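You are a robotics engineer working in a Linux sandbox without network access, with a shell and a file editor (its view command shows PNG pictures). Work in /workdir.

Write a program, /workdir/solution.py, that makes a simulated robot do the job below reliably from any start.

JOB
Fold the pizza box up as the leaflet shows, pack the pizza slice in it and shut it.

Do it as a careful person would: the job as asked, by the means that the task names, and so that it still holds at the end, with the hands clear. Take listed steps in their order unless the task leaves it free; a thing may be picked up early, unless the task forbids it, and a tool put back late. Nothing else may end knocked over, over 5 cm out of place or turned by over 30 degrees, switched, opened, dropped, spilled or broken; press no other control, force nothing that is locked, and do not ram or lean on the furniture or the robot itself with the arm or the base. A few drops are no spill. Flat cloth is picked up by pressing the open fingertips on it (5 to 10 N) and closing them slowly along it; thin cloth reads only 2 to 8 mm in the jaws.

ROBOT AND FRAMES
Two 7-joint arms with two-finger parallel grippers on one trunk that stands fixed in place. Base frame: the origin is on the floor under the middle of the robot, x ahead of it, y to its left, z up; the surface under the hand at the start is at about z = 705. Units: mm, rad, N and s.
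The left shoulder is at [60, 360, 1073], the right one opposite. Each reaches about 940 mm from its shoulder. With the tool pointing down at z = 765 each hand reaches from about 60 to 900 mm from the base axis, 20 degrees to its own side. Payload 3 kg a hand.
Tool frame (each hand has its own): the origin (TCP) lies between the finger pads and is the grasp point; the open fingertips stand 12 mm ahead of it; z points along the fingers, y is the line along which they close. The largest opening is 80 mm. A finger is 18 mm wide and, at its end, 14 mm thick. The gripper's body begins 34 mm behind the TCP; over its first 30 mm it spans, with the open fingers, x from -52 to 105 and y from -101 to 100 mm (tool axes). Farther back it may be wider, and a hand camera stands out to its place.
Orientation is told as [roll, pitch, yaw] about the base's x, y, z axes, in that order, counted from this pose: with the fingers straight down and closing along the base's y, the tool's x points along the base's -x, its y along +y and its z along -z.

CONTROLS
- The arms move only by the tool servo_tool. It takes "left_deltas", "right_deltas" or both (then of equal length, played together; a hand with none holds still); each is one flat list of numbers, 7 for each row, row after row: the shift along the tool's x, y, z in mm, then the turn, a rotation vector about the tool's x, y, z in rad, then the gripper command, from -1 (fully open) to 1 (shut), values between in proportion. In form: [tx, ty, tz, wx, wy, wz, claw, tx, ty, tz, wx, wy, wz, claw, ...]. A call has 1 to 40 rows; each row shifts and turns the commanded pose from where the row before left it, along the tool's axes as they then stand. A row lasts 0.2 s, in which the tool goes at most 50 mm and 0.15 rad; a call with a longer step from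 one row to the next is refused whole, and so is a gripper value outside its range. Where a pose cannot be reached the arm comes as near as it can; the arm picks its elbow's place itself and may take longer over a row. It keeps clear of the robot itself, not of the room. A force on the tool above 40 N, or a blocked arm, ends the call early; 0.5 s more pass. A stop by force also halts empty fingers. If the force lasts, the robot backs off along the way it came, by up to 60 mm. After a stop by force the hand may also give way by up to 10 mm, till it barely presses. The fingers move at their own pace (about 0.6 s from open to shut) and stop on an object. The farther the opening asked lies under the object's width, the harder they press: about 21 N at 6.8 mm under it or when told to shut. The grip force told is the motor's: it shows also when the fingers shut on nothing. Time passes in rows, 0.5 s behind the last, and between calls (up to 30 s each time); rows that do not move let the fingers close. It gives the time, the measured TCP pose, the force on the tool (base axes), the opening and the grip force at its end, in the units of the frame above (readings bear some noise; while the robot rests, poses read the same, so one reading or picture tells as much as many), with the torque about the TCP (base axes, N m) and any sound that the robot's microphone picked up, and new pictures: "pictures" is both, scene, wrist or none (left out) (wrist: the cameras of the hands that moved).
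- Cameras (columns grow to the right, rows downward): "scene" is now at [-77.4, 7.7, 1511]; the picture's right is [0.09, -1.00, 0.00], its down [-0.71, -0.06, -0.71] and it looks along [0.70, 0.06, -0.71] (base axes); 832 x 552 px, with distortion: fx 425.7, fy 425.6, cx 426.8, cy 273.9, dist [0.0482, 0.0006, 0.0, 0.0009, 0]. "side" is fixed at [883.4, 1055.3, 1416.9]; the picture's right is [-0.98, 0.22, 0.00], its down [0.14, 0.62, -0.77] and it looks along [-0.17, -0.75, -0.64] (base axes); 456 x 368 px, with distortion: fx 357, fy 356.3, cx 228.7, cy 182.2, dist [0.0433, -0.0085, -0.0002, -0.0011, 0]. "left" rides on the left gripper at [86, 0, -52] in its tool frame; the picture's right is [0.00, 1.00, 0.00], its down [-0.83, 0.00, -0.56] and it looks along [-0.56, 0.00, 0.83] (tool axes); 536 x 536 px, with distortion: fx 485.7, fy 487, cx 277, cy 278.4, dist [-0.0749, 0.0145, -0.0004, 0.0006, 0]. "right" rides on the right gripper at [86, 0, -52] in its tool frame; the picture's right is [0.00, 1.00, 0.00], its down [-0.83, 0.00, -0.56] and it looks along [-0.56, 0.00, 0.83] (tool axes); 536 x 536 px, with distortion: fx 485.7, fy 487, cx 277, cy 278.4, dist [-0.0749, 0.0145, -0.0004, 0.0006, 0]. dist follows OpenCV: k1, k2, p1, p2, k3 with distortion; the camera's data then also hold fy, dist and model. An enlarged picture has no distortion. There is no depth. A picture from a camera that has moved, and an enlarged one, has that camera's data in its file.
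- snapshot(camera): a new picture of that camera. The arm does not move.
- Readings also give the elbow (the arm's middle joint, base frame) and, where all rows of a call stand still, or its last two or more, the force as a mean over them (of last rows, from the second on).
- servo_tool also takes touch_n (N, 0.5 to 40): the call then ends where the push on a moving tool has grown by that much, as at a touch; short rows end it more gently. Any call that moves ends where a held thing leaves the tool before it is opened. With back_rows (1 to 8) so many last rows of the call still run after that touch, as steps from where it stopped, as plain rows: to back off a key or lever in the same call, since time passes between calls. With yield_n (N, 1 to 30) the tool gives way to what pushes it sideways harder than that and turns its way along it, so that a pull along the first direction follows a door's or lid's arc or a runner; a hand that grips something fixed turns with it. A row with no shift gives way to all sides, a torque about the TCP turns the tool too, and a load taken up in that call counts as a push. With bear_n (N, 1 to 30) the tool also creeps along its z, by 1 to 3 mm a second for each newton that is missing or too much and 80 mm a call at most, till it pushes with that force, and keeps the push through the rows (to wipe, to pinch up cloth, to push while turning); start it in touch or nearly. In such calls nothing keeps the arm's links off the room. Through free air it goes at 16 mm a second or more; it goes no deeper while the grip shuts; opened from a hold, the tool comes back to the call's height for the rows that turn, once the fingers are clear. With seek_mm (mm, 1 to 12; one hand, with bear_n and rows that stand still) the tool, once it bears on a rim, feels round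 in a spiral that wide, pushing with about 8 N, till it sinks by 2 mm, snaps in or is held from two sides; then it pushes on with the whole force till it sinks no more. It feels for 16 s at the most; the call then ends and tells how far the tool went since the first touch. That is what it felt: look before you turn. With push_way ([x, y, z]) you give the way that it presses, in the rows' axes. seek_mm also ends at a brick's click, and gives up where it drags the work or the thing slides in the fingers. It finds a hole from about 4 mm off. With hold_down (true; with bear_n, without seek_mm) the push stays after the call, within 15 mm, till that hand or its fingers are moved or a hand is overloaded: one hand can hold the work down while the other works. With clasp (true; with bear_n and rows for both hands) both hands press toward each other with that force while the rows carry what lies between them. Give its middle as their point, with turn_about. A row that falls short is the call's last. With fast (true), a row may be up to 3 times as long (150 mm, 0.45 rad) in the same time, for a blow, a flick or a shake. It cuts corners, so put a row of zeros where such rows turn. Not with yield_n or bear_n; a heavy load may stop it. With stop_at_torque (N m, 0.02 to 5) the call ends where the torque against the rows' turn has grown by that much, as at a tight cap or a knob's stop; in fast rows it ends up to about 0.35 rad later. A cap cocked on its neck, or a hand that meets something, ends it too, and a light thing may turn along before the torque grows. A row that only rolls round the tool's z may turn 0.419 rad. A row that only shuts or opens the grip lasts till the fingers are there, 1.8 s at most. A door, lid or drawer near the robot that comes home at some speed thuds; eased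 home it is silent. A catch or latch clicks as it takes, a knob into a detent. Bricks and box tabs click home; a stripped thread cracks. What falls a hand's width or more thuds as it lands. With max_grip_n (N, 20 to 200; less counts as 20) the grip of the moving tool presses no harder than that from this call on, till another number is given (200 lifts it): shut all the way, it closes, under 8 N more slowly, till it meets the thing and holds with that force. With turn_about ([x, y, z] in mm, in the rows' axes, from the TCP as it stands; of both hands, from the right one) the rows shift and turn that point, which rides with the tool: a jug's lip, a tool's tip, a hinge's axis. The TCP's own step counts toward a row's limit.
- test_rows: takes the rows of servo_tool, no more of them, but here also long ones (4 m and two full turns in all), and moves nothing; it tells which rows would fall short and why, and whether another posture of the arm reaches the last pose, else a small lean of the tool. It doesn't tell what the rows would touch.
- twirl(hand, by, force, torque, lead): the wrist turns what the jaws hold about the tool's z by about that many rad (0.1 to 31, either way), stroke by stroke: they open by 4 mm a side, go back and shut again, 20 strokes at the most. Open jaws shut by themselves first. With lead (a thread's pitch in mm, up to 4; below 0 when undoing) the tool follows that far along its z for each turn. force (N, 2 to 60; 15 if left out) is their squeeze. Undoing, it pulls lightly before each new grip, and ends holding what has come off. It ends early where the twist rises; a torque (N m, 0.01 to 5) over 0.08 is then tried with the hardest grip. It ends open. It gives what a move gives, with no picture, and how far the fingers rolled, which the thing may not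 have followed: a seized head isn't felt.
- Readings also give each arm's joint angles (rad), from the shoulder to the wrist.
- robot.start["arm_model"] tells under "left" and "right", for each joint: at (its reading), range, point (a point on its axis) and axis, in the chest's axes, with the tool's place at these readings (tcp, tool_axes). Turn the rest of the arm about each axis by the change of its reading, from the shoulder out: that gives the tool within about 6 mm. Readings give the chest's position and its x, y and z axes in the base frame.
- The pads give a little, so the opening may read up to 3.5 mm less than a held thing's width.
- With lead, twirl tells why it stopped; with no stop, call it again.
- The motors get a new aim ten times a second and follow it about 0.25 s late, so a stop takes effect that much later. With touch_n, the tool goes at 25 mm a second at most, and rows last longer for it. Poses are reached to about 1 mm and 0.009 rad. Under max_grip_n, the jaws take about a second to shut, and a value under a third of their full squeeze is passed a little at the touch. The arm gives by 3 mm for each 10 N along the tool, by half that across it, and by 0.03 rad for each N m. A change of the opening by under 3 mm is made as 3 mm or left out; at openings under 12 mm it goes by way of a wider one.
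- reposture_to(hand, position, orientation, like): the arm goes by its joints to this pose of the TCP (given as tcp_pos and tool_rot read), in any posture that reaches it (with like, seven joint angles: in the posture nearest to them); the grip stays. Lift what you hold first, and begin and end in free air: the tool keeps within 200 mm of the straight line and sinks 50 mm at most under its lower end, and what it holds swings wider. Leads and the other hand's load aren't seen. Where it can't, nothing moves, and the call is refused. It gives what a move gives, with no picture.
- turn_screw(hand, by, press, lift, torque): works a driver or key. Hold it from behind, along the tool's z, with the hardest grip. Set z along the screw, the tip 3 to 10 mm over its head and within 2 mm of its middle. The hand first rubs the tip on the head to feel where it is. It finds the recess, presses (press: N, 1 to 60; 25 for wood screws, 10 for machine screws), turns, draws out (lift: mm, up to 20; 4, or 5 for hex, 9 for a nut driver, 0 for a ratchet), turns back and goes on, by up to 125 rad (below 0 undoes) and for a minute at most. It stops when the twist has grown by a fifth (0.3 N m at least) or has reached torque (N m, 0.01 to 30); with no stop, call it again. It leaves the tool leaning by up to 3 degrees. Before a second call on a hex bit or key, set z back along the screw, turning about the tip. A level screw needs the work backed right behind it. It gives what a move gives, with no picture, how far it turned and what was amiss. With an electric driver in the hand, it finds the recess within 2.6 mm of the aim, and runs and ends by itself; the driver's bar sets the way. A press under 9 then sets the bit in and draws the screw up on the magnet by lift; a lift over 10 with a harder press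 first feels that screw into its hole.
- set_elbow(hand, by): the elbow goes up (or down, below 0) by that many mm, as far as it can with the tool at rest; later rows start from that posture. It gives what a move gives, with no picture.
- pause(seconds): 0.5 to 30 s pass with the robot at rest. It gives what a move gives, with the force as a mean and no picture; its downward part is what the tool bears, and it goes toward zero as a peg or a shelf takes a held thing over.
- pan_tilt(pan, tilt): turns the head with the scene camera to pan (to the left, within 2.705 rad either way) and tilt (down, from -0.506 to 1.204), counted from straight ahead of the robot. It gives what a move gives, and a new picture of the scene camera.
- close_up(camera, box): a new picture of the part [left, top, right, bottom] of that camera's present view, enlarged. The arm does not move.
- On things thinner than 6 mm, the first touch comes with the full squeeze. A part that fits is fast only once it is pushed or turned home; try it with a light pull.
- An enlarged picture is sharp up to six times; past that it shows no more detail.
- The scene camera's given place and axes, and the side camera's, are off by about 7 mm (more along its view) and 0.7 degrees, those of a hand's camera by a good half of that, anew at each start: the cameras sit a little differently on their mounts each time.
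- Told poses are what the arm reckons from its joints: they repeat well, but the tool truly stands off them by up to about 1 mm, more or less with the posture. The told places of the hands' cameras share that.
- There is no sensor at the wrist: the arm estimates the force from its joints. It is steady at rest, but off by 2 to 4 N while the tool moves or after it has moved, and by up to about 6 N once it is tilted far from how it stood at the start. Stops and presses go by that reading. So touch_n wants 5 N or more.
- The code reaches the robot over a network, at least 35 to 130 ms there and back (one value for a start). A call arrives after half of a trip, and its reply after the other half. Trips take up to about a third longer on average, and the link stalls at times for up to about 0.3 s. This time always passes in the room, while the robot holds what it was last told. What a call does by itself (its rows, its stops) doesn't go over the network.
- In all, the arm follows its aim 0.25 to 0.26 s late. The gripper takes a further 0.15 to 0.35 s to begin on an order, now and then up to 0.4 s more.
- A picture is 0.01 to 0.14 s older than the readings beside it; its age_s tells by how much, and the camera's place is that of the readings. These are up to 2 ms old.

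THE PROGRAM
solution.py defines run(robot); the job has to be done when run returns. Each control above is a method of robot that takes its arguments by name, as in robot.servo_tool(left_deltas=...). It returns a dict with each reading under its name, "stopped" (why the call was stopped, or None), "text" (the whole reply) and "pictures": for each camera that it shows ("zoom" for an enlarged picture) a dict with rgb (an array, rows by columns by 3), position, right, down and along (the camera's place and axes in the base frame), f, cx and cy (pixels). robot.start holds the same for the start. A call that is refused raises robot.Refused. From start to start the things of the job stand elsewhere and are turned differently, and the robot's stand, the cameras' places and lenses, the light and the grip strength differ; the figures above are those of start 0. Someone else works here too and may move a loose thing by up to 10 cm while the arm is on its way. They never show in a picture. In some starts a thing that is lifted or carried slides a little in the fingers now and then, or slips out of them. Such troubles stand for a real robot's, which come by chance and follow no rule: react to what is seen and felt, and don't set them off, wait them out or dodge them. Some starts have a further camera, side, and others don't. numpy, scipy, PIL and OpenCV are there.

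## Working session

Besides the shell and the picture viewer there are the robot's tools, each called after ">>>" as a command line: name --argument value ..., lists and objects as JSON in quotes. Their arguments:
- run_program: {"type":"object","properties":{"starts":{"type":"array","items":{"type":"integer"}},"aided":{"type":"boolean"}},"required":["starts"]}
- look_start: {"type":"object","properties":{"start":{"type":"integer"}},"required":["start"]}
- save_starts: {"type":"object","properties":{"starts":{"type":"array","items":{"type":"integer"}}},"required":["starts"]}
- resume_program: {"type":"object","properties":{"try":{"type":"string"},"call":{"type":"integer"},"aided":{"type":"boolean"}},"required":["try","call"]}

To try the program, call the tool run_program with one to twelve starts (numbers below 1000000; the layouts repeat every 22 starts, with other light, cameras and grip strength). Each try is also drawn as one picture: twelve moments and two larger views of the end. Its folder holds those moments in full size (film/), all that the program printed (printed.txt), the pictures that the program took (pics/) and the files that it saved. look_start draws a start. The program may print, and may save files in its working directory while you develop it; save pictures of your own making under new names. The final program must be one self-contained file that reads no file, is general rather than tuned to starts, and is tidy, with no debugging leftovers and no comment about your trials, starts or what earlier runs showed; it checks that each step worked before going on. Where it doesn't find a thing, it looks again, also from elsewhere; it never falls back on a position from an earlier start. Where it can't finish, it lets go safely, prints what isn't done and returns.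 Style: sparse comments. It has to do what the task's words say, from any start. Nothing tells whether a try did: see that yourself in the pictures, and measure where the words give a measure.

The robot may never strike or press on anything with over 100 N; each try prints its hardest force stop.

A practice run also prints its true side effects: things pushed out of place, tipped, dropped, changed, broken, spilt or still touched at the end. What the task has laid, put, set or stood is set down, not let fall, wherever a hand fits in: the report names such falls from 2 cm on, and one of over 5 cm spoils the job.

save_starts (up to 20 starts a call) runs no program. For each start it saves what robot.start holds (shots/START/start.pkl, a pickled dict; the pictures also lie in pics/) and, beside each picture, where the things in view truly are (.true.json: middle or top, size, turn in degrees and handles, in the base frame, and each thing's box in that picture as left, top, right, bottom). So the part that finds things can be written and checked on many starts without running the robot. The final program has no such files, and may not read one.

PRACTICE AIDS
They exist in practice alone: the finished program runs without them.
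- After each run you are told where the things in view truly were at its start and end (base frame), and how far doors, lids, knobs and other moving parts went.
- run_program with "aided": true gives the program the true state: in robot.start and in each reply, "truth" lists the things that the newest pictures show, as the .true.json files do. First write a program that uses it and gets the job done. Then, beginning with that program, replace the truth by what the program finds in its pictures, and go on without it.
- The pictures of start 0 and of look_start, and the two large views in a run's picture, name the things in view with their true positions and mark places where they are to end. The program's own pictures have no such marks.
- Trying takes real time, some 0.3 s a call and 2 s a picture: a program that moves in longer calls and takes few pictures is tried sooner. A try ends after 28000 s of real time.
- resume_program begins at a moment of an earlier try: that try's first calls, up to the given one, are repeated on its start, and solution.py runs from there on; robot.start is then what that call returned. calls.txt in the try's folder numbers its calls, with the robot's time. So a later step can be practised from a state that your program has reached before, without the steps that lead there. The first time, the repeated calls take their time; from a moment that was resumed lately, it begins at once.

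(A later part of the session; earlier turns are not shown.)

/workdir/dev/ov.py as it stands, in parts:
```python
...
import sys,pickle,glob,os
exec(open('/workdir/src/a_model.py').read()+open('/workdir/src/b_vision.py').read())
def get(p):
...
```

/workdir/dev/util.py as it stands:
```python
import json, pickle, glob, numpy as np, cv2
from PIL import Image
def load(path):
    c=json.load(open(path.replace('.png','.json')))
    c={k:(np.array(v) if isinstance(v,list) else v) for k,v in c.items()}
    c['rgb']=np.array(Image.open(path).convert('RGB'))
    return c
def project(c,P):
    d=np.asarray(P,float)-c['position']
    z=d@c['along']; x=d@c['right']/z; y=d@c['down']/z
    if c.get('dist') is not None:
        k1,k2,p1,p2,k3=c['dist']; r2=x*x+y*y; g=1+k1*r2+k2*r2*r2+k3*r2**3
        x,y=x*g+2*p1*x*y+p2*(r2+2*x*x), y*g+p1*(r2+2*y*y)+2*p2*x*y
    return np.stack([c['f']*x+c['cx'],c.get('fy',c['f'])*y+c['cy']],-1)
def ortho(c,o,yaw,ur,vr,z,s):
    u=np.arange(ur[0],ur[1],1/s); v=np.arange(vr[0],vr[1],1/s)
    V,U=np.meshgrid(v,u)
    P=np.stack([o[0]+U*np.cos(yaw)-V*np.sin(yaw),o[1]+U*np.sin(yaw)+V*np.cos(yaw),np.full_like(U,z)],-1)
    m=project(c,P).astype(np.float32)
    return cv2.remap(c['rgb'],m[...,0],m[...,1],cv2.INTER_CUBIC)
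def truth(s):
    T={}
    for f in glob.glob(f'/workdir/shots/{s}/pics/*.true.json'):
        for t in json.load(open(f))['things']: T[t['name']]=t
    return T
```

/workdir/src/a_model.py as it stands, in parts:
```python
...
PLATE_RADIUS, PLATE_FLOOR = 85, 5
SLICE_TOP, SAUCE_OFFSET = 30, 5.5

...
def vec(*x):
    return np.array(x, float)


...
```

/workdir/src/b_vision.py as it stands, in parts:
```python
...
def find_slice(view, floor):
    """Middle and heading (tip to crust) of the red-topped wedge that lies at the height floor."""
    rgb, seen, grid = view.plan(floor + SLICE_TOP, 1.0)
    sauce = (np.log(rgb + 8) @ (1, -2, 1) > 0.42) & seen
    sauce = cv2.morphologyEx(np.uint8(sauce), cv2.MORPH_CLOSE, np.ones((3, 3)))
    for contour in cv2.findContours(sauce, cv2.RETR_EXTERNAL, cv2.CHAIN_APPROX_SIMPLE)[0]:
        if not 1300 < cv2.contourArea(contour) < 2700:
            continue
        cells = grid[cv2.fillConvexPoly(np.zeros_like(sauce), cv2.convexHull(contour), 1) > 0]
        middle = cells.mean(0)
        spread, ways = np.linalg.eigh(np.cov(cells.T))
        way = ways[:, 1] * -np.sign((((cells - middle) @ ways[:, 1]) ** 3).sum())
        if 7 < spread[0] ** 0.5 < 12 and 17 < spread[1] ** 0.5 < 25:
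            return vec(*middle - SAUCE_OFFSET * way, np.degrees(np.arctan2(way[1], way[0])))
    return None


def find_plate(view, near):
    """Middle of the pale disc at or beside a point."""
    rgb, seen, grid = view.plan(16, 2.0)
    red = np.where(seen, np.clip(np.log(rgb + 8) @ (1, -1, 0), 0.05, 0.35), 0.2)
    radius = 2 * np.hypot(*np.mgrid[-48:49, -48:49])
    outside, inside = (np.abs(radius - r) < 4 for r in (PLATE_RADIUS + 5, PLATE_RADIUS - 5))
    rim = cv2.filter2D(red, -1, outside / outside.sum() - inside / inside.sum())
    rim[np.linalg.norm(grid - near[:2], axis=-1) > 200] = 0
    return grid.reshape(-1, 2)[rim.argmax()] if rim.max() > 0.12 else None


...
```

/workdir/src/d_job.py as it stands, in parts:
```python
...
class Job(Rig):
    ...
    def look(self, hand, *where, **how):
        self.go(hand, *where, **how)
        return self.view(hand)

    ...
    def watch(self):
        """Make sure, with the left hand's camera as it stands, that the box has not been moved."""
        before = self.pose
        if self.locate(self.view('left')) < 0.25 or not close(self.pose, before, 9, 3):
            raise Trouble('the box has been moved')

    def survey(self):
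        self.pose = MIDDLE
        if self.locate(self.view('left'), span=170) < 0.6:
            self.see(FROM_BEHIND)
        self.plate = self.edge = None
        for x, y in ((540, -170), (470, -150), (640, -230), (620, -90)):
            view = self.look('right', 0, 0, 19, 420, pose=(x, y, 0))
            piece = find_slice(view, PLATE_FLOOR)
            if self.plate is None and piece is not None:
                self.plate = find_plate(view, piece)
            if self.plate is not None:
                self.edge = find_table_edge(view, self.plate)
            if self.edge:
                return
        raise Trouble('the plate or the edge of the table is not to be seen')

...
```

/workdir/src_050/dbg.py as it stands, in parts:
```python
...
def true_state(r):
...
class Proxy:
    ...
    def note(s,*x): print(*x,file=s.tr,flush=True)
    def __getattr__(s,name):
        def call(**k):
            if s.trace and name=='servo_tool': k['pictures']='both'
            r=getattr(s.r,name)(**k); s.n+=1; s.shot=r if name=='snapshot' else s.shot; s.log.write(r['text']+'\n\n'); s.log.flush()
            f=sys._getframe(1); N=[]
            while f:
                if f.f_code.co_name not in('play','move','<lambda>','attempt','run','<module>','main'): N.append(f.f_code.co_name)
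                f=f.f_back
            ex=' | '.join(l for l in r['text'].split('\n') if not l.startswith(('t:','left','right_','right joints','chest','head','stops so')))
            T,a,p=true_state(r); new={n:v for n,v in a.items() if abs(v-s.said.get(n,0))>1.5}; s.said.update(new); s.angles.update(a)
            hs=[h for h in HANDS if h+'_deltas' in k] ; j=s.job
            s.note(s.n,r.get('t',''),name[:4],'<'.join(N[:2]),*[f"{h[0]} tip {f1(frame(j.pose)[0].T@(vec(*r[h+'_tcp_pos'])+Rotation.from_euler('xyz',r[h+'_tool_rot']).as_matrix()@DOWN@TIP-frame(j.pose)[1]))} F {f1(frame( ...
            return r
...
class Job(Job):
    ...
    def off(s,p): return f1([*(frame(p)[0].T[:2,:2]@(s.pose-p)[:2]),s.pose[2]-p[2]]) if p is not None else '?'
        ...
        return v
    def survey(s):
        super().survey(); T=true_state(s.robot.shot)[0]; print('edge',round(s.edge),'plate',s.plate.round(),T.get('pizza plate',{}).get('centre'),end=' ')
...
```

View /tmp/c.png

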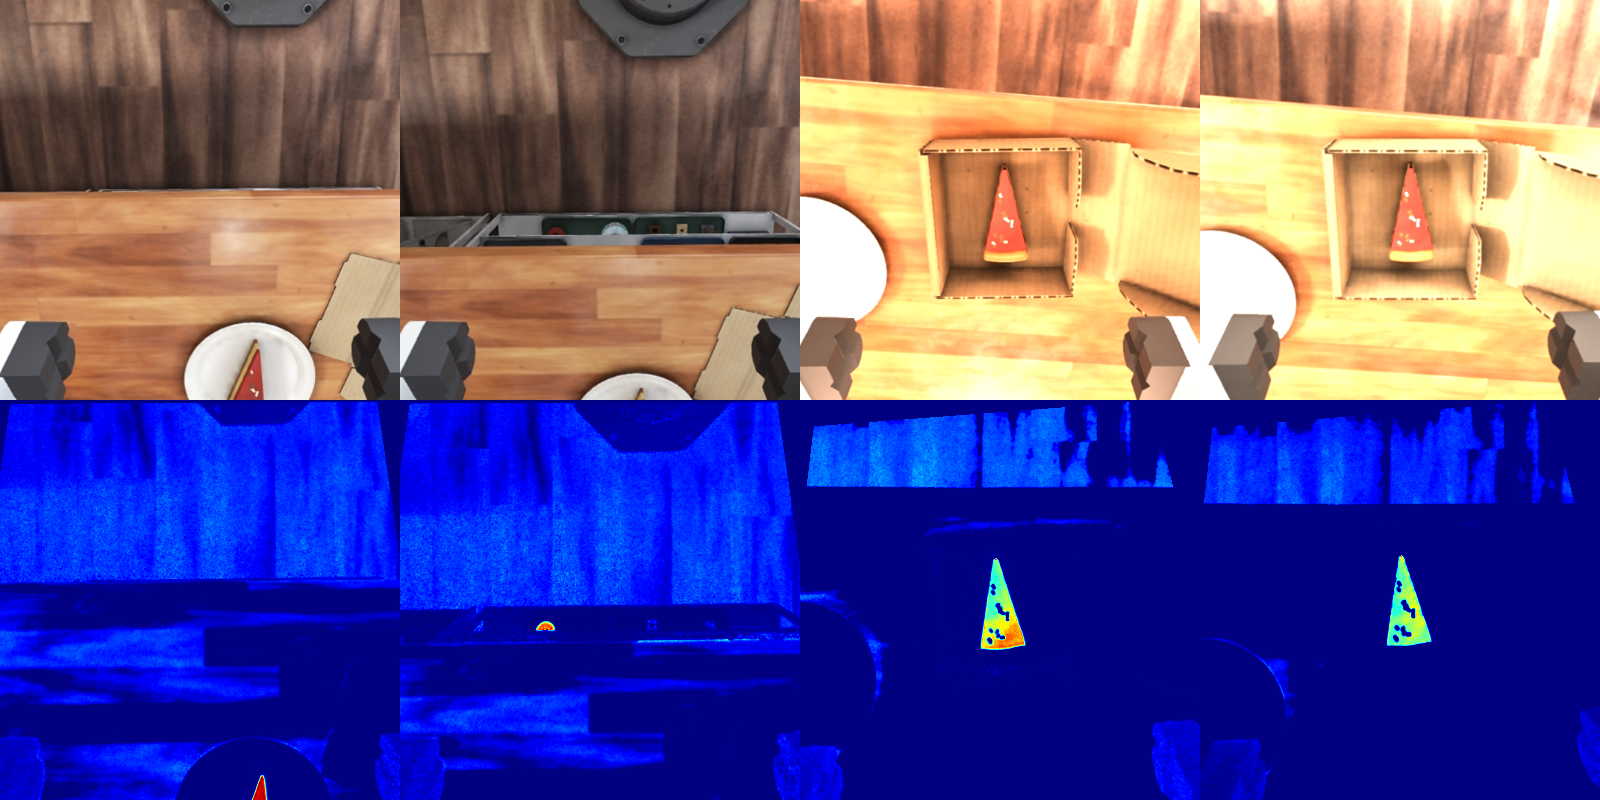

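```bash
cd /workdir; python3 - <<'E'
import sys,json; sys.path.insert(0,'dev')
import numpy as np
from util import truth
E=json.load(open('dev/edges.json'))
for s in range(22):
    T=truth(s); b=T['pizza box']['centre']; p=T['pizza plate']['centre']
    print((s,int(b[0]),int(p[0]-b[0]),int(p[1]),int(E.get(str(s),0)-b[0])),end=' ')
E
python3 - <<'E'
p='/workdir/src/b_vision.py'; s=open(p).read()
a=s.index("    sauce = (np.log(rgb + 8) @ (1, -2, 1)"); b=s.index("def find_plate")
s=s[:a]+'''    redness = np.log(rgb + 8) @ (1, -2, 1) * seen
    for least in (0.42, 0.28, 0.18):  # an overexposed picture shows less red
        sauce = cv2.morphologyEx(np.uint8(redness > least), cv2.MORPH_CLOSE, np.ones((3, 3)))
        for contour in cv2.findContours(sauce, cv2.RETR_EXTERNAL, cv2.CHAIN_APPROX_SIMPLE)[0]:
            area, hull = cv2.contourArea(contour), cv2.convexHull(contour)
            if not 1300 < area < 2700 or area < 0.8 * cv2.contourArea(hull):
                continue
            cells = grid[cv2.fillConvexPoly(np.zeros_like(sauce), hull, 1) > 0]
            middle = cells.mean(0)
            spread, ways = np.linalg.eigh(np.cov(cells.T))
            skew = (((cells - middle) @ ways[:, 1]) ** 3).mean() / spread[1] ** 1.5
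            way = ways[:, 1] * -np.sign(skew)
            if 7 < spread[0] ** 0.5 < 12 and 17 < spread[1] ** 0.5 < 25 and abs(skew) > 0.3:
                print('SL', least, round(area), round(area/cv2.contourArea(hull),2), np.round(spread**.5,1), round(skew,2), end=' ')
                return vec(*middle - SAUCE_OFFSET * way, np.degrees(np.arctan2(way[1], way[0])))
    return None


'''+s[b:]
open(p,'w').write(s)
E
echo; export OMP_NUM_THREADS=1 OPENBLAS_NUM_THREADS=1; python3 dev/bench3.py src "" "050*" 1.4 | cut -c1-520; python3 dev/bench3.py src "" "048*" 1 | cut -c1-300
```

```text
SL 0.42 1886 0.91 [ 9.1 22.4] 0.53 SL 0.42 1719 0.87 [ 8.1 22.9] 0.42 SL 0.28 2076 0.95 [ 9.4 22.9] 0.52 SL 0.42 2046 0.95 [ 9.2 22.9] 0.52 SL 0.28 2194 0.95 [ 9.7 23. ] 0.5 SL 0.18 2232 0.95 [ 9.9 23.3] 0.5 SL 0.18 2248 0.95 [ 9.8 23.2] 0.5 SL 0.42 2154 0.96 [ 9.  23.5] 0.42 050_start44 1.4 cal [-0.4  0.7 -0.2] 0.69 surv:[-3 -6  0] [-5 -5] 479 see:None see:[-4  2  4] seek:[-1  0  0] pack:[-1  1  0] see:[-2 -1  0]
SL 0.42 1325 0.89 [ 7.7 19.5] 0.47 SL 0.42 2032 0.95 [ 9.2 22.9] 0.52 SL 0.42 2044 0.96 [ 9.2 22.7] 0.52 SL 0.28 2056 0.92 [ 9.6 22.7] 0.51 050_start50 1.4 cal [-0.3  0.4 -0. ] 0.94 surv:[-14   2   6] [-2  4] 523 see:None seek:[0 1 0] pack:[0 1 0] see:[-1  1  0]
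SL 0.42 1988 0.96 [ 9.1 22.4] 0.52 050_start56 1.4 cal [0.5 0.6 0.3] 0.92 surv:[ 5 -1  1] [5 0] 390
SL 0.42 1920 0.92 [ 9.1 22.5] 0.52 050_start58 1.4 cal [-0.2  0.4  0.2] 0.93 surv:[0 9 0] [-2  7] 382
SL 0.42 2217 0.96 [ 9.6 23.3] 0.49 SL 0.42 2057 0.95 [ 9.3 22.8] 0.52 SL 0.42 2042 0.96 [ 9.2 22.7] 0.52 050_start61 1.4 cal [ 0.   1.3 -0.1] 0.94 surv:None surv:None surv:[-6  2  1] [-6  3] 530 see:None seek:[1 0 0] pack:[ 0 -1 -1]
SL 0.42 2212 0.96 [ 9.6 23.5] 0.51 SL 0.42 2073 0.96 [ 9.3 22.8] 0.52 SL 0.42 2064 0.96 [ 9.3 22.9] 0.52 SL 0.42 2114 0.95 [ 9.5 23. ] 0.52 050_start64 1.4 cal [ 0.5 -0.6 -0.1] 0.91 surv:[-2 -4 -1] [-2 -5] 430 see:None seek:[ 0 -1 -1] pack:[ 0  0 -1] see:[ 0  0 -1]
SL 0.42 1944 0.94 [ 9.1 22.4] 0.53 048_start44 1.0 cal [-0.8  0.4 -0.4] 0.68 surv:[-4 -6  0] [-6 -4] 479
SL 0.42 2021 0.96 [ 9.1 22.8] 0.52 048_start47 1.0 cal [-0.9  1.6  0.2] 1.0 surv:[-1 -1  0] [0 0] 430
SL 0.42 1434 0.91 [ 8.  19.9] 0.47 048_start50 1.0 cal [-0.4 -0.3 -0.1] 0.97 surv:[-13   2   5] [-3  3] 522
SL 0.42 1980 0.95 [ 9.1 22.4] 0.52 048_start56 1.0 cal [0.4 0.8 0.4] 1.0 surv:[ 5 -1  0] [4 0] 389
SL 0.42 2209 0.95 [ 9.6 23.3] 0.49 048_start61 1.0 cal [-0.6  0.3 -0.5] 0.99 surv:None surv:None surv:[-6  2  0] [-7  4] 529
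SL 0.42 2196 0.95 [ 9.6 23.5] 0.51 048_start64 1.0 cal [ 0.  -0.2 -0.2] 1.0 surv:[-2 -4 -1] [-1 -6] 429Traceback (most recent call last):
  File "<stdin>", line 4, in <module>
FileNotFoundError: [Errno 2] No such file or directory: 'dev/edges.json'
```

```bash
cd /workdir; python3 - <<'E'
import sys,json; sys.path.insert(0,'dev')
from util import truth
for s in range(22):
    T=truth(s); b=T['pizza box']['centre']; p=T['pizza plate']['centre']
    print((s,int(b[0]),int(p[0]-b[0]),int(p[1])),end=' ')
E
python3 - <<'E'
p='/workdir/src/b_vision.py'; s=open(p).read()
a=s.index("    redness = np.log(rgb + 8)"); b=s.index("def find_plate")
s=s[:a]+'''    redness = np.log(rgb + 8) @ (1, -2, 1) * seen
    found, misfit = None, 0.38 * SAUCE_AREA
    for least in (0.42, 0.28, 0.18):  # an overexposed picture shows less red
        sauce = cv2.morphologyEx(np.uint8(redness > least), cv2.MORPH_CLOSE, np.ones((3, 3)))
        for contour in cv2.findContours(sauce, cv2.RETR_EXTERNAL, cv2.CHAIN_APPROX_SIMPLE)[0]:
            area, hull = cv2.contourArea(contour), cv2.convexHull(contour)
            if abs(area - SAUCE_AREA) > misfit or area < 0.8 * cv2.contourArea(hull):
                continue
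            cells = grid[cv2.fillConvexPoly(np.zeros_like(sauce), hull, 1) > 0]
            middle = cells.mean(0)
            spread, ways = np.linalg.eigh(np.cov(cells.T))
            skew = (((cells - middle) @ ways[:, 1]) ** 3).mean() / spread[1] ** 1.5
            way = ways[:, 1] * -np.sign(skew)
            if 7 < spread[0] ** 0.5 < 12 and 17 < spread[1] ** 0.5 < 25 and abs(skew) > 0.3:
                found = vec(*middle - SAUCE_OFFSET * way, np.degrees(np.arctan2(way[1], way[0])))
                misfit = abs(area - SAUCE_AREA)
    return found


'''+s[b:]
open(p,'w').write(s)
p='/workdir/src/a_model.py'; s=open(p).read()
s=s.replace("SLICE_TOP, SAUCE_OFFSET = 30, 5.5","SLICE_TOP, SAUCE_OFFSET, SAUCE_AREA = 30, 5.5, 2060")
open(p,'w').write(s)
E
echo; export OMP_NUM_THREADS=1 OPENBLAS_NUM_THREADS=1; python3 dev/bench3.py src "" "050*" 1.4 | cut -c1-520
```

```text
(0, 685, 2, -125) (1, 662, 12, -165) (2, 626, 51, -182) (3, 635, 2, -128) (4, 615, -5, -286) (5, 637, -2, -77) (6, 727, 29, -137) (7, 654, 15, -188) (8, 630, -40, -232) (9, 669, 1, -186) (10, 609, -36, -84) (11, 656, 13, -177) (12, 601, -36, -74) (13, 589, -1, -276) (14, 577, 27, -220) (15, 619, -5, -231) (16, 679, -23, -136) (17, 729, 45, -117) (18, 705, 7, -224) (19, 677, -48, -217) (20, 629, 14, -280) (21, 705, 17, -178) 
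050_start44 1.4 cal [-0.4  0.7 -0.2] 0.69 surv:[-3 -5  0] [-5 -5] 479 see:None see:[-5  2  5] seek:[-1  0  0] pack:[-1  1  0] see:[-2 -1  0]
050_start50 1.4 cal [-0.3  0.4 -0. ] 0.94 surv:[-14   2   6] [-2  4] 523 see:None seek:[0 1 0] pack:[0 1 0] see:[-1  1  0]
050_start56 1.4 cal [0.5 0.6 0.3] 0.92 surv:[ 5 -1  1] [5 0] 390
050_start58 1.4 cal [-0.2  0.4  0.2] 0.93 surv:[-1  9  0] [-2  7] 382
050_start61 1.4 cal [ 0.   1.3 -0.1] 0.94 surv:None surv:None surv:[-6  2  1] [-6  3] 530 see:None seek:[1 0 0] pack:[ 1 -1  0]
050_start64 1.4 cal [ 0.5 -0.6 -0.1] 0.91 surv:[-2 -4 -1] [-2 -5] 430 see:None seek:[ 0 -1 -1] pack:[ 0  0 -1] see:[ 0  0 -1]
```

```bash
cd /workdir; python3 - <<'E'
p='src/d_job.py'; s=open(p).read()
a="""        for x, y in ((540, -170), (470, -150), (640, -230), (620, -90)):
            view = self.look('right', 0, 0, 19, 420, pose=(x, y, 0))
"""
assert a in s
s=s.replace(a,"""        for back, y in ((70, -180), (140, -150), (10, -250), (30, -90)):
            view = self.look('right', 0, 0, 19, 420, pose=(self.pose[0] - back, y, 0))
""")
open(p,'w').write(s)
p='src/dbg.py'; s=open(p).read()
s=s.replace("""    def survey(s):""","""    def watch(s):
        try: super().watch()
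        finally: T,a,p=true_state(s.robot.shot); print(f'W({s.off(p)})',end=' '); s.robot.note('  WATCH',s.off(p))
    def survey(s):""")
s=s.replace("""{r[h+'_finger_gap']}" for h in hs]""","""{r[h+'_finger_gap']} {r[h+'_gripper_force']}N" for h in hs]""")
open(p,'w').write(s)
E
export OMP_NUM_THREADS=1 OPENBLAS_NUM_THREADS=1; python3 dev/mock2.py 12 17 | cut -c1-200
(cat src/dbg.py; echo "OPT.update(fix=False,trace=(16,))") > src/t.py; src/mk t
```

```text
12 355 (520, 240, -12) (550, 140, 5) t=731 18 11:arms=15(15-15@push<fold_wing); 12:arms=15(15-15@push<fold_wing); 14:lq13=-0(@pinch<hoist_lid)
17 568 (635, 150, -2) (655, 65, 5) t=742 22 4:plate=6(@press<hold); 5:plate=6(@swing<pinch); 6:plate=6(@swing<press); 7:rreach=12(@fold_ear); 11:arms=15(15-15@push<fold_wing); 12:arms=15(15-15@push<fo
```

>>> run_program --starts '[44,56,61,7,10,13,5,31,117,8]' --aided true

```text
start 44: the program ran to its end; ended at 857 s after 361 calls; force stops 0; side effects: none; picture: runs/053_start44/film.png
truly, at the start (base frame, mm): pizza box middle [685.0, 222.0, 706.0], turned 1.0 degrees; pizza slice middle [682.0, -125.0, 726.0], turned -88.0 degrees; pizza box inside top [685.0, 224.0, 708.0], turned 1.0 degrees; pizza plate middle [687.0, -125.0, 714.0], turned -88.0 degrees; pizza box left side middle [579.0, 221.0, 706.0], turned to -0.0 degrees (shut 90.0, open 0.0); pizza box left back ear middle [578.0, 321.0, 706.0], turned to 0.0 degrees (shut 90.0, open 0.0); pizza box left front ear middle [581.0, 120.0, 706.0], turned to -0.0 degrees (shut 90.0, open 0.0); pizza box left lid wing middle [588.0, 426.0, 706.0], turned to 0.0 degrees (shut 90.0, open 0.0); pizza box inner wall middle [688.0, 53.0, 706.0], turned to -0.0 degrees (shut 90.0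, open 0.0); pizza box back wall middle [684.0, 326.0, 706.0], turned to -0.0 degrees (shut 90.0, open 0.0); pizza box wall top middle [687.0, 85.0, 706.0], turned to -0.0 degrees (shut 90.0, open 0.0); pizza box front wall middle [687.0, 118.0, 706.0], turned to -0.0 degrees (shut 90.0, open 0.0); pizza box lid middle [682.0, 424.0, 706.0], turned to 0.0 degrees (shut 90.0, open 0.0); coffee mill crank middle [840.0, -487.0, 903.0], turned to 0.0 degrees (shut 0.0, open 360.0); coffee mill drawer middle [818.0, -420.0, 737.0], slid to 0.0 (shut 0.0, open 75.0); coffee mill middle [840.0, -420.0, 788.0], turned -90.0 degrees
truly, at the end (base frame, mm): pizza box middle [609.0, 85.0, 706.0], turned 5.0 degrees; pizza box inside top [609.0, 87.0, 708.0], turned 5.0 degrees; pizza box wall top middle [615.0, 14.0, 765.0], turned to 91.4 degrees (shut 90.0, open 0.0); pizza box front wall middle [615.0, 11.0, 736.0], turned to 89.5 degrees (shut 90.0, open 0.0); pizza box lid flap middle [614.0, 23.0, 740.0], turned to 87.4 degrees (shut 90.0, open 0.0); pizza box inner wall middle [615.0, 18.0, 736.0], turned to 87.9 degrees (shut 90.0, open 0.0); pizza plate middle [687.0, -125.0, 714.0], turned -88.0 degrees; pizza box left front ear middle [568.0, 10.0, 736.0], turned to 89.6 degrees (shut 90.0, open 0.0); pizza box lid middle [608.0, 92.0, 765.0], turned to 92.4 degrees (shut 90.0, open 0.0); pizza box left lid wing middle [538.0, 83.0, 743.0], turned to 92.8 degrees (shut 90.0, open 0.0); pizza box right lid wing middle [678.0, 95.0, 743.0], turned to 95.1 degrees (shut 90.0, open 0.0); pizza box left side middle [532.0, 78.0, 736.0], turned to 89.4 degrees (shut 90.0, open 0.0); pizza box right side middle [685.0, 92.0, 736.0], turned to 89.4 degrees (shut 90.0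, open 0.0); pizza box left back ear middle [555.0, 152.0, 736.0], turned to 89.5 degrees (shut 90.0, open 0.0); pizza box back wall middle [602.0, 160.0, 736.0], turned to 87.9 degrees (shut 90.0, open 0.0); coffee mill crank middle [840.0, -487.0, 903.0], turned to 0.0 degrees (shut 0.0, open 360.0)
truly, parts that move: pizza box left side turns from 90 (shut) to 0 (open) degrees: -0 at the start, -1.6 to 148.3 on the way, 89.4 at the end; pizza box left back ear turns from 90 (shut) to 0 (open) degrees: 0 at the start, -27.8 to 148.2 on the way, 89.5 at the end; pizza box left front ear turns from 90 (shut) to 0 (open) degrees: -0 at the start, -27.8 to 144.4 on the way, 89.6 at the end; pizza box left lid wing turns from 90 (shut) to 0 (open) degrees: 0 at the start, 0 to 160.5 on the way, 92.8 at the end; pizza box inner wall turns from 90 (shut) to 0 (open) degrees: -0 at the start, -2.3 to 109.1 on the way, 87.9 at the end; pizza box back wall turns from 90 (shut) to 0 (open) degrees: -0 at the start, -4.8 to 90.4 on the way, 87.9 at the end; pizza box wall top turns from 90 (shut) to 0 (open) degrees: -0 at the start, -0.2 to 121.1 on the way, 91.4 at the end; pizza box front wall turns from 90 (shut) to 0 (open) degrees: -0 at the start, -3.7 to 90.5 on the way, 89.5 at the end
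[0] edge 485 plate [ 686. -130.] [687.0, -125.0, 714.0] [1]  (4.9,4.6,-0.4 q1.0)  (4.5,4.5,-0.4 q1.0) cal 0.1,0.6,-0.2 at [573. 183.  -2.] W(-0.1,1.0,-0.2) [2] near=34/35 (-0.9,0.2,0.1 q1.0)  (-0.6,0.3,-0.3 q1.0) [3] far=34/35 (-0.6,0.8,-0.5 q1.0)  (-1.0,0.9,-0.2 q0.9) [4] [5] [6] [7] [8]  (-1.6,-0.3,-0.0 q0.9) top=34/32 (-1.7,-1.3,-0.0 q0.9)  (-1.8,-2.1,-0.3 q0.7) [9] [10]  (-0.3,0.4,-0.1 q1.0) W(-0.3,-0.2,-0.2)  (-0.5,-0.5,-0.3 q1.0)  (-0.7,2.0,-0.3 q1.0) W(-1.2,1.8,-0.4) [11] near_wing=34/36 (-1.2,2.4,-0.3 q1.0) near_wing=96/96 (-0.5,2.9,-0.3 q0.9) [12] far_wing=34/36 (-1.0,1.8,-0.3 q0.9) far_wing=96/96 (-0.8,2.7,-0.1 q0.9) [13] flap=34/38 (-2.7,0.9,-0.8 q1.0) flap=69/68 (-1.8,2.0,-0.1 q1.0) [14] W(-0.2,3.0,-0.3) back=17/15 (-1.6,2.1,0.1 q0.9) back=34/33 (-2.0,1.0,-0.0 q0.8) [15]  (-2.6,-0.4,-0.1 q0.9)   the slice has slipped out of the jaws
 (-0.3,-0.4,0.2 q0.8) [15]  (-1.4,-0.4,0.1 q0.8) W(-0.2,0.6,-0.1)  (-1.5,-0.7,0.1 q0.9) [16] W(-0.3,1.5,0.1) lid=92/92 (-1.2,2.9,0.2 q0.9) The box is folded, packed and shut.

start 56: the program ran to its end; ended at 1025 s after 448 calls; force stops 1, the hardest at 40 N; side effects: none; picture: runs/053_start56/film.png
truly, at the start (base frame, mm): pizza box middle [601.0, 223.0, 706.0], turned 26.0 degrees; pizza slice middle [560.0, -74.0, 726.0], turned -89.0 degrees; pizza box inside top [601.0, 225.0, 708.0], turned 26.0 degrees; pizza plate middle [565.0, -74.0, 714.0], turned -89.0 degrees; pizza box back wall middle [557.0, 317.0, 706.0], turned to -0.0 degrees (shut 90.0, open 0.0); pizza box right back ear middle [654.0, 359.0, 706.0], turned to 0.0 degrees (shut 90.0, open 0.0); pizza box right lid wing middle [598.0, 449.0, 706.0], turned to 0.0 degrees (shut 90.0, open 0.0); pizza box lid middle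 [514.0, 406.0, 706.0], turned to 0.0 degrees (shut 90.0, open 0.0); pizza box right side middle [697.0, 269.0, 706.0], turned to -0.0 degrees (shut 90.0, open 0.0); pizza box left lid wing middle [428.0, 368.0, 706.0], turned to 0.0 degrees (shut 90.0, open 0.0); pizza box lid flap middle [474.0, 490.0, 706.0], turned to 0.0 degrees (shut 90.0, open 0.0); pizza box left back ear middle [463.0, 268.0, 706.0], turned to 0.0 degrees (shut 90.0, open 0.0); coffee mill middle [740.0, -370.0, 788.0], turned -90.0 degrees; coffee mill drawer middle [718.0, -370.0, 737.0], slid to 0.0 (shut 0.0, open 75.0); pizza box left side middle [506.0, 177.0, 706.0], turned to -0.0 degrees (shut 90.0, open 0.0); pizza box inner wall middle [675.0, 71.0, 706.0], turned to -0.0 degrees (shut 90.0, open 0.0)
truly, at the end (base frame, mm): pizza box middle [561.0, 139.0, 706.0], turned 5.0 degrees; pizza box inside top [561.0, 141.0, 708.0], turned 5.0 degrees; pizza box wall top middle [567.0, 69.0, 766.0], turned to 86.1 degrees (shut 90.0, open 0.0); pizza plate middle [565.0, -74.0, 714.0], turned -89.0 degrees; pizza box front wall middle [567.0, 65.0, 736.0], turned to 89.5 degrees (shut 90.0, open 0.0); pizza box lid flap middle [566.0, 77.0, 742.0], turned to 88.0 degrees (shut 90.0, open 0.0); pizza box inner wall middle [567.0, 72.0, 737.0], turned to 93.2 degrees (shut 90.0, open 0.0); pizza box back wall middle [555.0, 214.0, 736.0], turned to 87.8 degrees (shut 90.0, open 0.0); pizza box lid middle [561.0, 146.0, 766.0], turned to 91.8 degrees (shut 90.0, open 0.0); pizza box left lid wing middle [490.0, 137.0, 744.0], turned to 90.8 degrees (shut 90.0, open 0.0); pizza box right lid wing middle [631.0, 149.0, 744.0], turned to 94.7 degrees (shut 90.0, open 0.0); pizza box left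 side middle [485.0, 133.0, 736.0], turned to 89.3 degrees (shut 90.0, open 0.0); pizza box right side middle [638.0, 146.0, 736.0], turned to 89.3 degrees (shut 90.0, open 0.0); coffee mill middle [740.0, -370.0, 788.0], turned -90.0 degrees
truly, parts that move: pizza box back wall turns from 90 (shut) to 0 (open) degrees: -0 at the start, -2.5 to 90.4 on the way, 87.8 at the end; pizza box right back ear turns from 90 (shut) to 0 (open) degrees: 0 at the start, -29.2 to 147.3 on the way, 89.3 at the end; pizza box right lid wing turns from 90 (shut) to 0 (open) degrees: 0 at the start, 0 to 159.7 on the way, 94.7 at the end; pizza box lid turns from 90 (shut) to 0 (open) degrees: 0 at the start, -0.9 to 91.8 on the way, 91.8 at the end; pizza box right side turns from 90 (shut) to 0 (open) degrees: -0 at the start, -0 to 148.8 on the way, 89.3 at the end; pizza box left lid wing turns from 90 (shut) to 0 (open) degrees: 0 at the start, 0 to 157.8 on the way, 90.8 at the end; pizza box lid flap turns from 90 (shut) to 0 (open) degrees: 0 at the start, 0 to 116.5 on the way, 88 at the end; pizza box left back ear turns from 90 (shut) to 0 (open) degrees: 0 at the start, -27.9 to 147.7 on the way, 89.5 at the end
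[0] edge 389 plate [569. -73.] [565.0, -74.0, 714.0] [1]  (-1.2,-1.6,-0.2 q0.9)  (-6.3,-1.5,-0.3 q0.9)   stopped in row 1 (left hand): the force on the tool passed its limit at 40 N (the readings are from after the stop); the commanded pose is now the measured one
 (-5.5,-4.7,-0.9 q0.9) [1]  (-6.0,-3.5,-0.4 q0.9) cal 0.5,0.6,0.3 at [527. 245.  -7.] W(0.1,0.6,0.1) [2] near=-0/0 (-0.1,0.3,0.1 q1.0)   the panel has stayed at -0 degrees
near=-0/0 (0.4,0.2,0.2 q1.0) [2] near=-0/0 (0.1,0.3,0.1 q1.0)   the panel has stayed at -0 degrees
near=-0/0 (0.2,0.4,0.2 q1.0) [2] near=-0/0 (0.3,0.3,0.1 q1.0)   the panel has stayed at -0 degrees
near=-0/0 (0.5,0.4,0.2 q1.0) [2] near=34/34 (-0.4,0.4,0.3 q1.0)  (0.1,0.5,0.2 q1.0) [3] far=34/34 (0.1,0.6,-0.2 q0.9)  (-0.3,0.3,0.1 q0.9) [4] [5] [6] [7] [8]  (-0.7,0.4,0.4 q1.0) top=34/35 (-1.3,0.4,0.3 q1.0)  (-1.5,1.2,0.1 q0.9) [9] [10]  (0.3,0.4,0.2 q1.0) W(0.3,0.4,0.2)  (0.5,0.1,0.3 q1.0)  (1.0,1.9,0.4 q1.0) W(0.9,1.6,0.2) [11] near_wing=34/36 (0.8,1.7,0.3 q1.0) near_wing=94/94 (1.4,1.4,0.3 q1.0) [12] far_wing=34/34 (0.9,1.9,0.3 q1.0) far_wing=96/95 (0.9,2.1,0.2 q0.9) [13] flap=34/38 (-1.4,1.0,0.0 q1.0) flap=69/68 (-1.1,2.2,0.2 q1.0) [14] W(0.8,1.6,0.4) back=17/16 (-0.9,1.6,0.3 q0.9) back=34/34 (-1.0,0.7,0.3 q0.9) [15]  (-0.3,-0.5,0.5 q1.0) W(0.5,-1.3,0.3)  (-0.5,-0.6,0.5 q1.0)   the slice is not in the box
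 (-0.6,-0.3,0.6 q0.9) [15]  (-0.4,-0.4,0.6 q1.0) W(0.1,-0.6,0.4)  (-0.3,-0.6,0.5 q1.0) [16] W(0.0,2.1,0.3) lid=92/92 (0.2,2.7,0.2 q1.0) The box is folded, packed and shut.

start 61: the program ran to its end; ended at 805 s after 331 calls; force stops 0; side effects: none; picture: runs/053_start61/film.png
truly, at the start (base frame, mm): pizza box middle [729.0, 169.0, 706.0], turned -17.0 degrees; pizza slice middle [769.0, -116.0, 726.0], turned -97.0 degrees; pizza box inside top [730.0, 171.0, 708.0], turned -17.0 degrees; pizza box left back ear middle [658.0, 297.0, 706.0], turned to 0.0 degrees (shut 90.0, open 0.0); pizza box left side middle [628.0, 201.0, 706.0], turned to -0.0 degrees (shut 90.0, open 0.0); pizza box left lid wing middle [701.0, 394.0, 706.0], turned to 0.0 degrees (shut 90.0, open 0.0); pizza box left front ear middle [598.0, 106.0, 706.0], turned to -0.0 degrees (shut 90.0, open 0.0); pizza box inner wall middle [678.0, 8.0, 706.0], turned to -0.0 degrees (shut 90.0, open 0.0); pizza box back wall middle [760.0, 268.0, 706.0], turned to -0.0 degrees (shut 90.0, open 0.0); pizza box wall top middle [688.0, 39.0, 706.0], turned to -0.0 degrees (shut 90.0, open 0.0); pizza plate middle [774.0, -117.0, 714.0], turned -97.0 degrees; pizza box lid middle [790.0, 362.0, 706.0], turned to 0.0 degrees (shut 90.0, open 0.0); pizza box front wall middle [698.0, 70.0, 706.0], turned to -0.0 degrees (shut 90.0, open 0.0); pizza box lid flap middle [818.0, 452.0, 706.0], turned to 0.0 degrees (shut 90.0, open 0.0); pizza box right front ear middle [800.0, 42.0, 706.0], turned to -0.0 degrees (shut 90.0, open 0.0); pizza box right back ear middle [860.0, 233.0, 706.0], turned to 0.0 degrees (shut 90.0, open 0.0)
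truly, at the end (base frame, mm): pizza box wall top middle [640.0, 2.0, 765.0], turned to 91.6 degrees (shut 90.0, open 0.0); pizza box front wall middle [640.0, -1.0, 736.0], turned to 89.5 degrees (shut 90.0, open 0.0); pizza box inner wall middle [639.0, 6.0, 736.0], turned to 87.7 degrees (shut 90.0, open 0.0); pizza box back wall middle [627.0, 148.0, 736.0], turned to 88.0 degrees (shut 90.0, open 0.0); pizza box left back ear middle [580.0, 140.0, 736.0], turned to 89.5 degrees (shut 90.0, open 0.0); pizza box lid middle [633.0, 80.0, 762.0], turned to 94.7 degrees (shut 90.0, open 0.0); pizza plate middle [774.0, -117.0, 714.0], turned -97.0 degrees; pizza box right lid wing middle [703.0, 84.0, 740.0], turned to 94.6 degrees (shut 90.0, open 0.0); pizza box left lid wing middle [562.0, 72.0, 740.0], turned to 92.4 degrees (shut 90.0, open 0.0); pizza box left side middle [557.0, 66.0, 736.0], turned to 89.8 degrees (shut 90.0, open 0.0); pizza box right side middle [710.0, 80.0, 736.0], turned to 89.8 degrees (shut 90.0, open 0.0); coffee mill crank middle [890.0, -487.0, 903.0], turned to 0.0 degrees (shut 0.0, open 360.0); coffee mill drawer middle [868.0, -420.0, 737.0], slid to 0.0 (shut 0.0, open 75.0); coffee mill middle [890.0, -420.0, 788.0], turned -90.0 degrees
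truly, parts that move: pizza box left back ear turns from 90 (shut) to 0 (open) degrees: 0 at the start, -27.8 to 147.4 on the way, 89.5 at the end; pizza box left side turns from 90 (shut) to 0 (open) degrees: -0 at the start, -1.7 to 148.4 on the way, 89.8 at the end; pizza box left lid wing turns from 90 (shut) to 0 (open) degrees: 0 at the start, -0.1 to 158.7 on the way, 92.4 at the end; pizza box left front ear turns from 90 (shut) to 0 (open) degrees: -0 at the start, -27.8 to 144.9 on the way, 89.6 at the end; pizza box inner wall turns from 90 (shut) to 0 (open) degrees: -0 at the start, -3.4 to 108.5 on the way, 87.7 at the end; pizza box back wall turns from 90 (shut) to 0 (open) degrees: -0 at the start, -3.3 to 90.4 on the way, 88 at the end; pizza box wall top turns from 90 (shut) to 0 (open) degrees: -0 at the start, -0.2 to 122.5 on the way, 91.6 at the end; pizza box lid turns from 90 (shut) to 0 (open) degrees: 0 at the start, -0.6 to 94.7 on the way, 94.7 at the end
[0] edge 529 plate [ 769. -112.] [774.0, -117.0, 714.0] [1]  (-7.1,4.8,-0.5 q0.9)  (-8.0,7.7,-0.5 q1.0) cal -0.2,0.7,-0.2 at [618. 151.  -3.] W(-0.3,0.1,-0.3) [2] near=34/35 (-1.0,0.2,-0.1 q1.0)  (-0.5,0.1,-0.4 q0.9) [3] far=34/33 (0.1,0.7,-0.6 q0.9)  (-0.8,0.6,-0.3 q0.9) [4] [5] [6] [7] [8]  (-1.4,-0.8,0.0 q1.0) top=34/32 (-1.6,-0.7,-0.0 q1.0)  (-1.0,-0.3,-0.2 q0.9) [9] [10]  (-0.1,0.1,-0.3 q1.0) W(0.1,0.6,-0.2)  (-0.1,0.2,-0.2 q1.0)  (-1.3,2.7,-0.3 q0.9) W(-2.1,1.7,-0.5) [11] near_wing=34/36 (-1.4,1.9,-0.5 q1.0) near_wing=96/94 (-0.9,2.4,-0.6 q0.9) [12] far_wing=34/36 (-1.6,1.9,-0.6 q0.9) far_wing=96/95 (-1.9,2.6,-0.5 q0.9) [13] flap=34/37 (-4.3,0.9,-0.8 q1.0) flap=69/68 (-2.9,2.8,-0.5 q1.0) [14] W(-0.0,0.8,-0.3) back=17/18 (-2.0,1.3,-0.4 q0.9) back=36/34 (-1.9,0.9,-0.3 q0.9) [15]  (-1.3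,-0.5,-0.2 q1.0) W(-0.5,0.1,-0.7)  (-1.4,-0.4,-0.1 q1.0) [16] W(0.8,1.3,0.2) lid=88/95 (0.1,2.2,-0.1 q0.8) The box is folded, packed and shut.

start 7: the program ran to its end; ended at 905 s after 370 calls; force stops 0; side effects: pizza slice broken; picture: runs/053_start7/film.png
truly, at the start (base frame, mm): pizza box middle [654.0, 172.0, 706.0], turned -20.0 degrees; pizza slice middle [665.0, -188.0, 726.0], turned -89.0 degrees; pizza box inside top [654.0, 174.0, 708.0], turned -20.0 degrees; pizza plate middle [669.0, -188.0, 714.0], turned -89.0 degrees; pizza box inner wall middle [597.0, 13.0, 706.0], turned to -0.0 degrees (shut 90.0, open 0.0); pizza box left side middle [554.0, 208.0, 706.0], turned to -0.0 degrees (shut 90.0, open 0.0); pizza box left back ear middle [588.0, 302.0, 706.0], turned to 0.0 degrees (shut 90.0, open 0.0); pizza box wall top middle [608.0, 43.0, 706.0], turned to -0.0 degrees (shut 90.0, open 0.0); pizza box right front ear middle [720.0, 42.0, 706.0], turned to -0.0 degrees (shut 90.0, open 0.0); pizza box left front ear middle [520.0, 114.0, 706.0], turned to -0.0 degrees (shut 90.0, open 0.0); pizza box front wall middle [619.0, 74.0, 706.0], turned to -0.0 degrees (shut 90.0, open 0.0); coffee mill middle [790.0, -470.0, 788.0], turned -90.0 degrees; pizza box left lid wing middle [634.0, 397.0, 706.0], turned to 0.0 degrees (shut 90.0, open 0.0); pizza box back wall middle [689.0, 270.0, 706.0], turned to -0.0 degrees (shut 90.0, open 0.0); coffee pad middle [900.0, -375.0, 723.0], turned 0.0 degrees; coffee pad middle [900.0, -375.0, 711.0], turned 0.0 degrees
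truly, at the end (base frame, mm): pizza box middle [583.0, 81.0, 706.0], turned 6.0 degrees; pizza box inside top [583.0, 82.0, 708.0], turned 6.0 degrees; pizza box wall top middle [590.0, 10.0, 766.0], turned to 86.1 degrees (shut 90.0, open 0.0); pizza box front wall middle [591.0, 7.0, 736.0], turned to 89.5 degrees (shut 90.0, open 0.0); pizza box inner wall middle [590.0, 14.0, 737.0], turned to 93.2 degrees (shut 90.0, open 0.0); pizza box lid flap middle [590.0, 18.0, 736.0], turned to 86.0 degrees (shut 90.0, open 0.0); pizza box back wall middle [576.0, 155.0, 736.0], turned to 88.0 degrees (shut 90.0, open 0.0); pizza plate middle [669.0, -188.0, 714.0], turned -89.0 degrees; pizza box lid middle [583.0, 88.0, 763.0], turned to 93.9 degrees (shut 90.0, open 0.0); pizza box left lid wing middle [512.0, 78.0, 741.0], turned to 92.4 degrees (shut 90.0, open 0.0); pizza box right lid wing middle [653.0, 92.0, 741.0], turned to 94.6 degrees (shut 90.0, open 0.0); pizza box left side middle [507.0, 73.0, 736.0], turned to 89.8 degrees (shut 90.0, open 0.0); pizza box right side middle [660.0, 88.0, 736.0], turned to 89.6 degrees (shut 90.0, open 0.0)
truly, parts that move: pizza box inner wall turns from 90 (shut) to 0 (open) degrees: -0 at the start, -0 to 132.2 on the way, 93.2 at the end; pizza box left side turns from 90 (shut) to 0 (open) degrees: -0 at the start, -0.6 to 150.3 on the way, 89.8 at the end; pizza box left back ear turns from 90 (shut) to 0 (open) degrees: 0 at the start, -35.4 to 147.6 on the way, 89.5 at the end; pizza box wall top turns from 90 (shut) to 0 (open) degrees: -0 at the start, -0.2 to 89.2 on the way, 86.1 at the end; pizza box right front ear turns from 90 (shut) to 0 (open) degrees: -0 at the start, -29.3 to 144.3 on the way,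 89.8 at the end; pizza box left front ear turns from 90 (shut) to 0 (open) degrees: -0 at the start, -35.1 to 145.6 on the way, 89.6 at the end; pizza box front wall turns from 90 (shut) to 0 (open) degrees: -0 at the start, -3 to 90.5 on the way, 89.5 at the end; pizza box left lid wing turns from 90 (shut) to 0 (open) degrees: 0 at the start, 0 to 159.6 on the way, 92.4 at the end
[0] edge 429 plate [ 663. -187.] [669.0, -188.0, 714.0] [1]  (-1.5,3.7,-0.3 q1.0)  (-1.9,4.2,-0.4 q0.9) cal 0.1,1.5,0.3 at [548. 173.  -0.] W(-0.5,1.7,0.2) [2] near=34/36 (-0.8,1.2,0.3 q1.0)  (-0.7,1.5,0.1 q0.9) [3] far=34/37 (-0.6,1.1,0.2 q0.9)  (-1.0,1.9,0.2 q0.9) [4] [5] [6] [7] [8]  (-0.9,-2.3,0.7 q1.0) top=34/34 (-1.5,0.9,0.3 q1.0)  (-0.7,0.1,0.3 q0.9) [9] [10]  (-0.7,1.1,0.4 q1.0) W(-0.5,1.4,0.4)  (-0.3,1.3,0.4 q0.9)  (0.5,4.4,0.4 q1.0) W(0.4,2.5,0.2) [11] near_wing=-0/0 (0.6,3.2,0.3 q1.0)   the panel has stayed at -0 degrees
near_wing=-0/0 (0.4,3.1,0.4 q1.0) [11] near_wing=34/37 (0.8,4.0,0.2 q1.0) near_wing=96/95 (0.7,3.3,0.3 q0.9) [12] far_wing=34/35 (0.6,2.6,0.4 q1.0) far_wing=96/95 (0.2,2.6,0.3 q0.9) [13] flap=34/37 (-2.7,1.8,-0.1 q1.0) flap=69/68 (-1.8,3.4,0.2 q1.0) [14] W(-0.6,2.0,0.3) back=17/17 (-2.2,3.6,0.3 q1.0) back=36/34 (-1.7,2.9,0.3 q0.9) [15]  (-0.3,0.3,0.4 q1.0) W(-1.1,1.5,-0.3)  (-0.5,-0.2,0.4 q1.0) [16] W(-0.5,4.1,0.9) lid=92/94 (-0.7,3.8,0.1 q0.9) The box is folded, packed and shut.

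start 10: the program ran to its end; ended at 204 s after 106 calls; force stops 0; side effects: none; picture: runs/053_start10/film.png
truly, at the start (base frame, mm): pizza box middle [609.0, 229.0, 706.0], turned 5.0 degrees; pizza slice middle [569.0, -84.0, 726.0], turned -86.0 degrees; pizza box inside top [609.0, 230.0, 708.0], turned 5.0 degrees; pizza plate middle [573.0, -84.0, 714.0], turned -86.0 degrees; pizza box left back ear middle [494.0, 318.0, 706.0], turned to 0.0 degrees (shut 90.0, open 0.0); pizza box left lid wing middle [496.0, 424.0, 706.0], turned to 0.0 degrees (shut 90.0, open 0.0); pizza box back wall middle [599.0, 332.0, 706.0], turned to -0.0 degrees (shut 90.0, open 0.0); pizza box left side middle [503.0, 219.0, 706.0], turned to -0.0 degrees (shut 90.0, open 0.0); pizza box lid middle [590.0, 430.0, 706.0], turned to 0.0 degrees (shut 90.0, open 0.0); pizza box inner wall middle [625.0, 60.0, 706.0], turned to -0.0 degrees (shut 90.0, open 0.0); pizza box wall top middle [622.0, 92.0, 706.0], turned to -0.0 degrees (shut 90.0, open 0.0); pizza box lid flap middle [581.0, 523.0, 706.0], turned to 0.0 degrees (shut 90.0, open 0.0); pizza box right back ear middle [705.0, 338.0, 706.0], turned to 0.0 degrees (shut 90.0, open 0.0); coffee mill middle [740.0, -370.0, 788.0], turned -90.0 degrees; pizza box left front ear middle [513.0, 119.0, 706.0], turned to -0.0 degrees (shut 90.0, open 0.0); pizza box right lid wing middle [683.0, 442.0, 706.0], turned to 0.0 degrees (shut 90.0, open 0.0)
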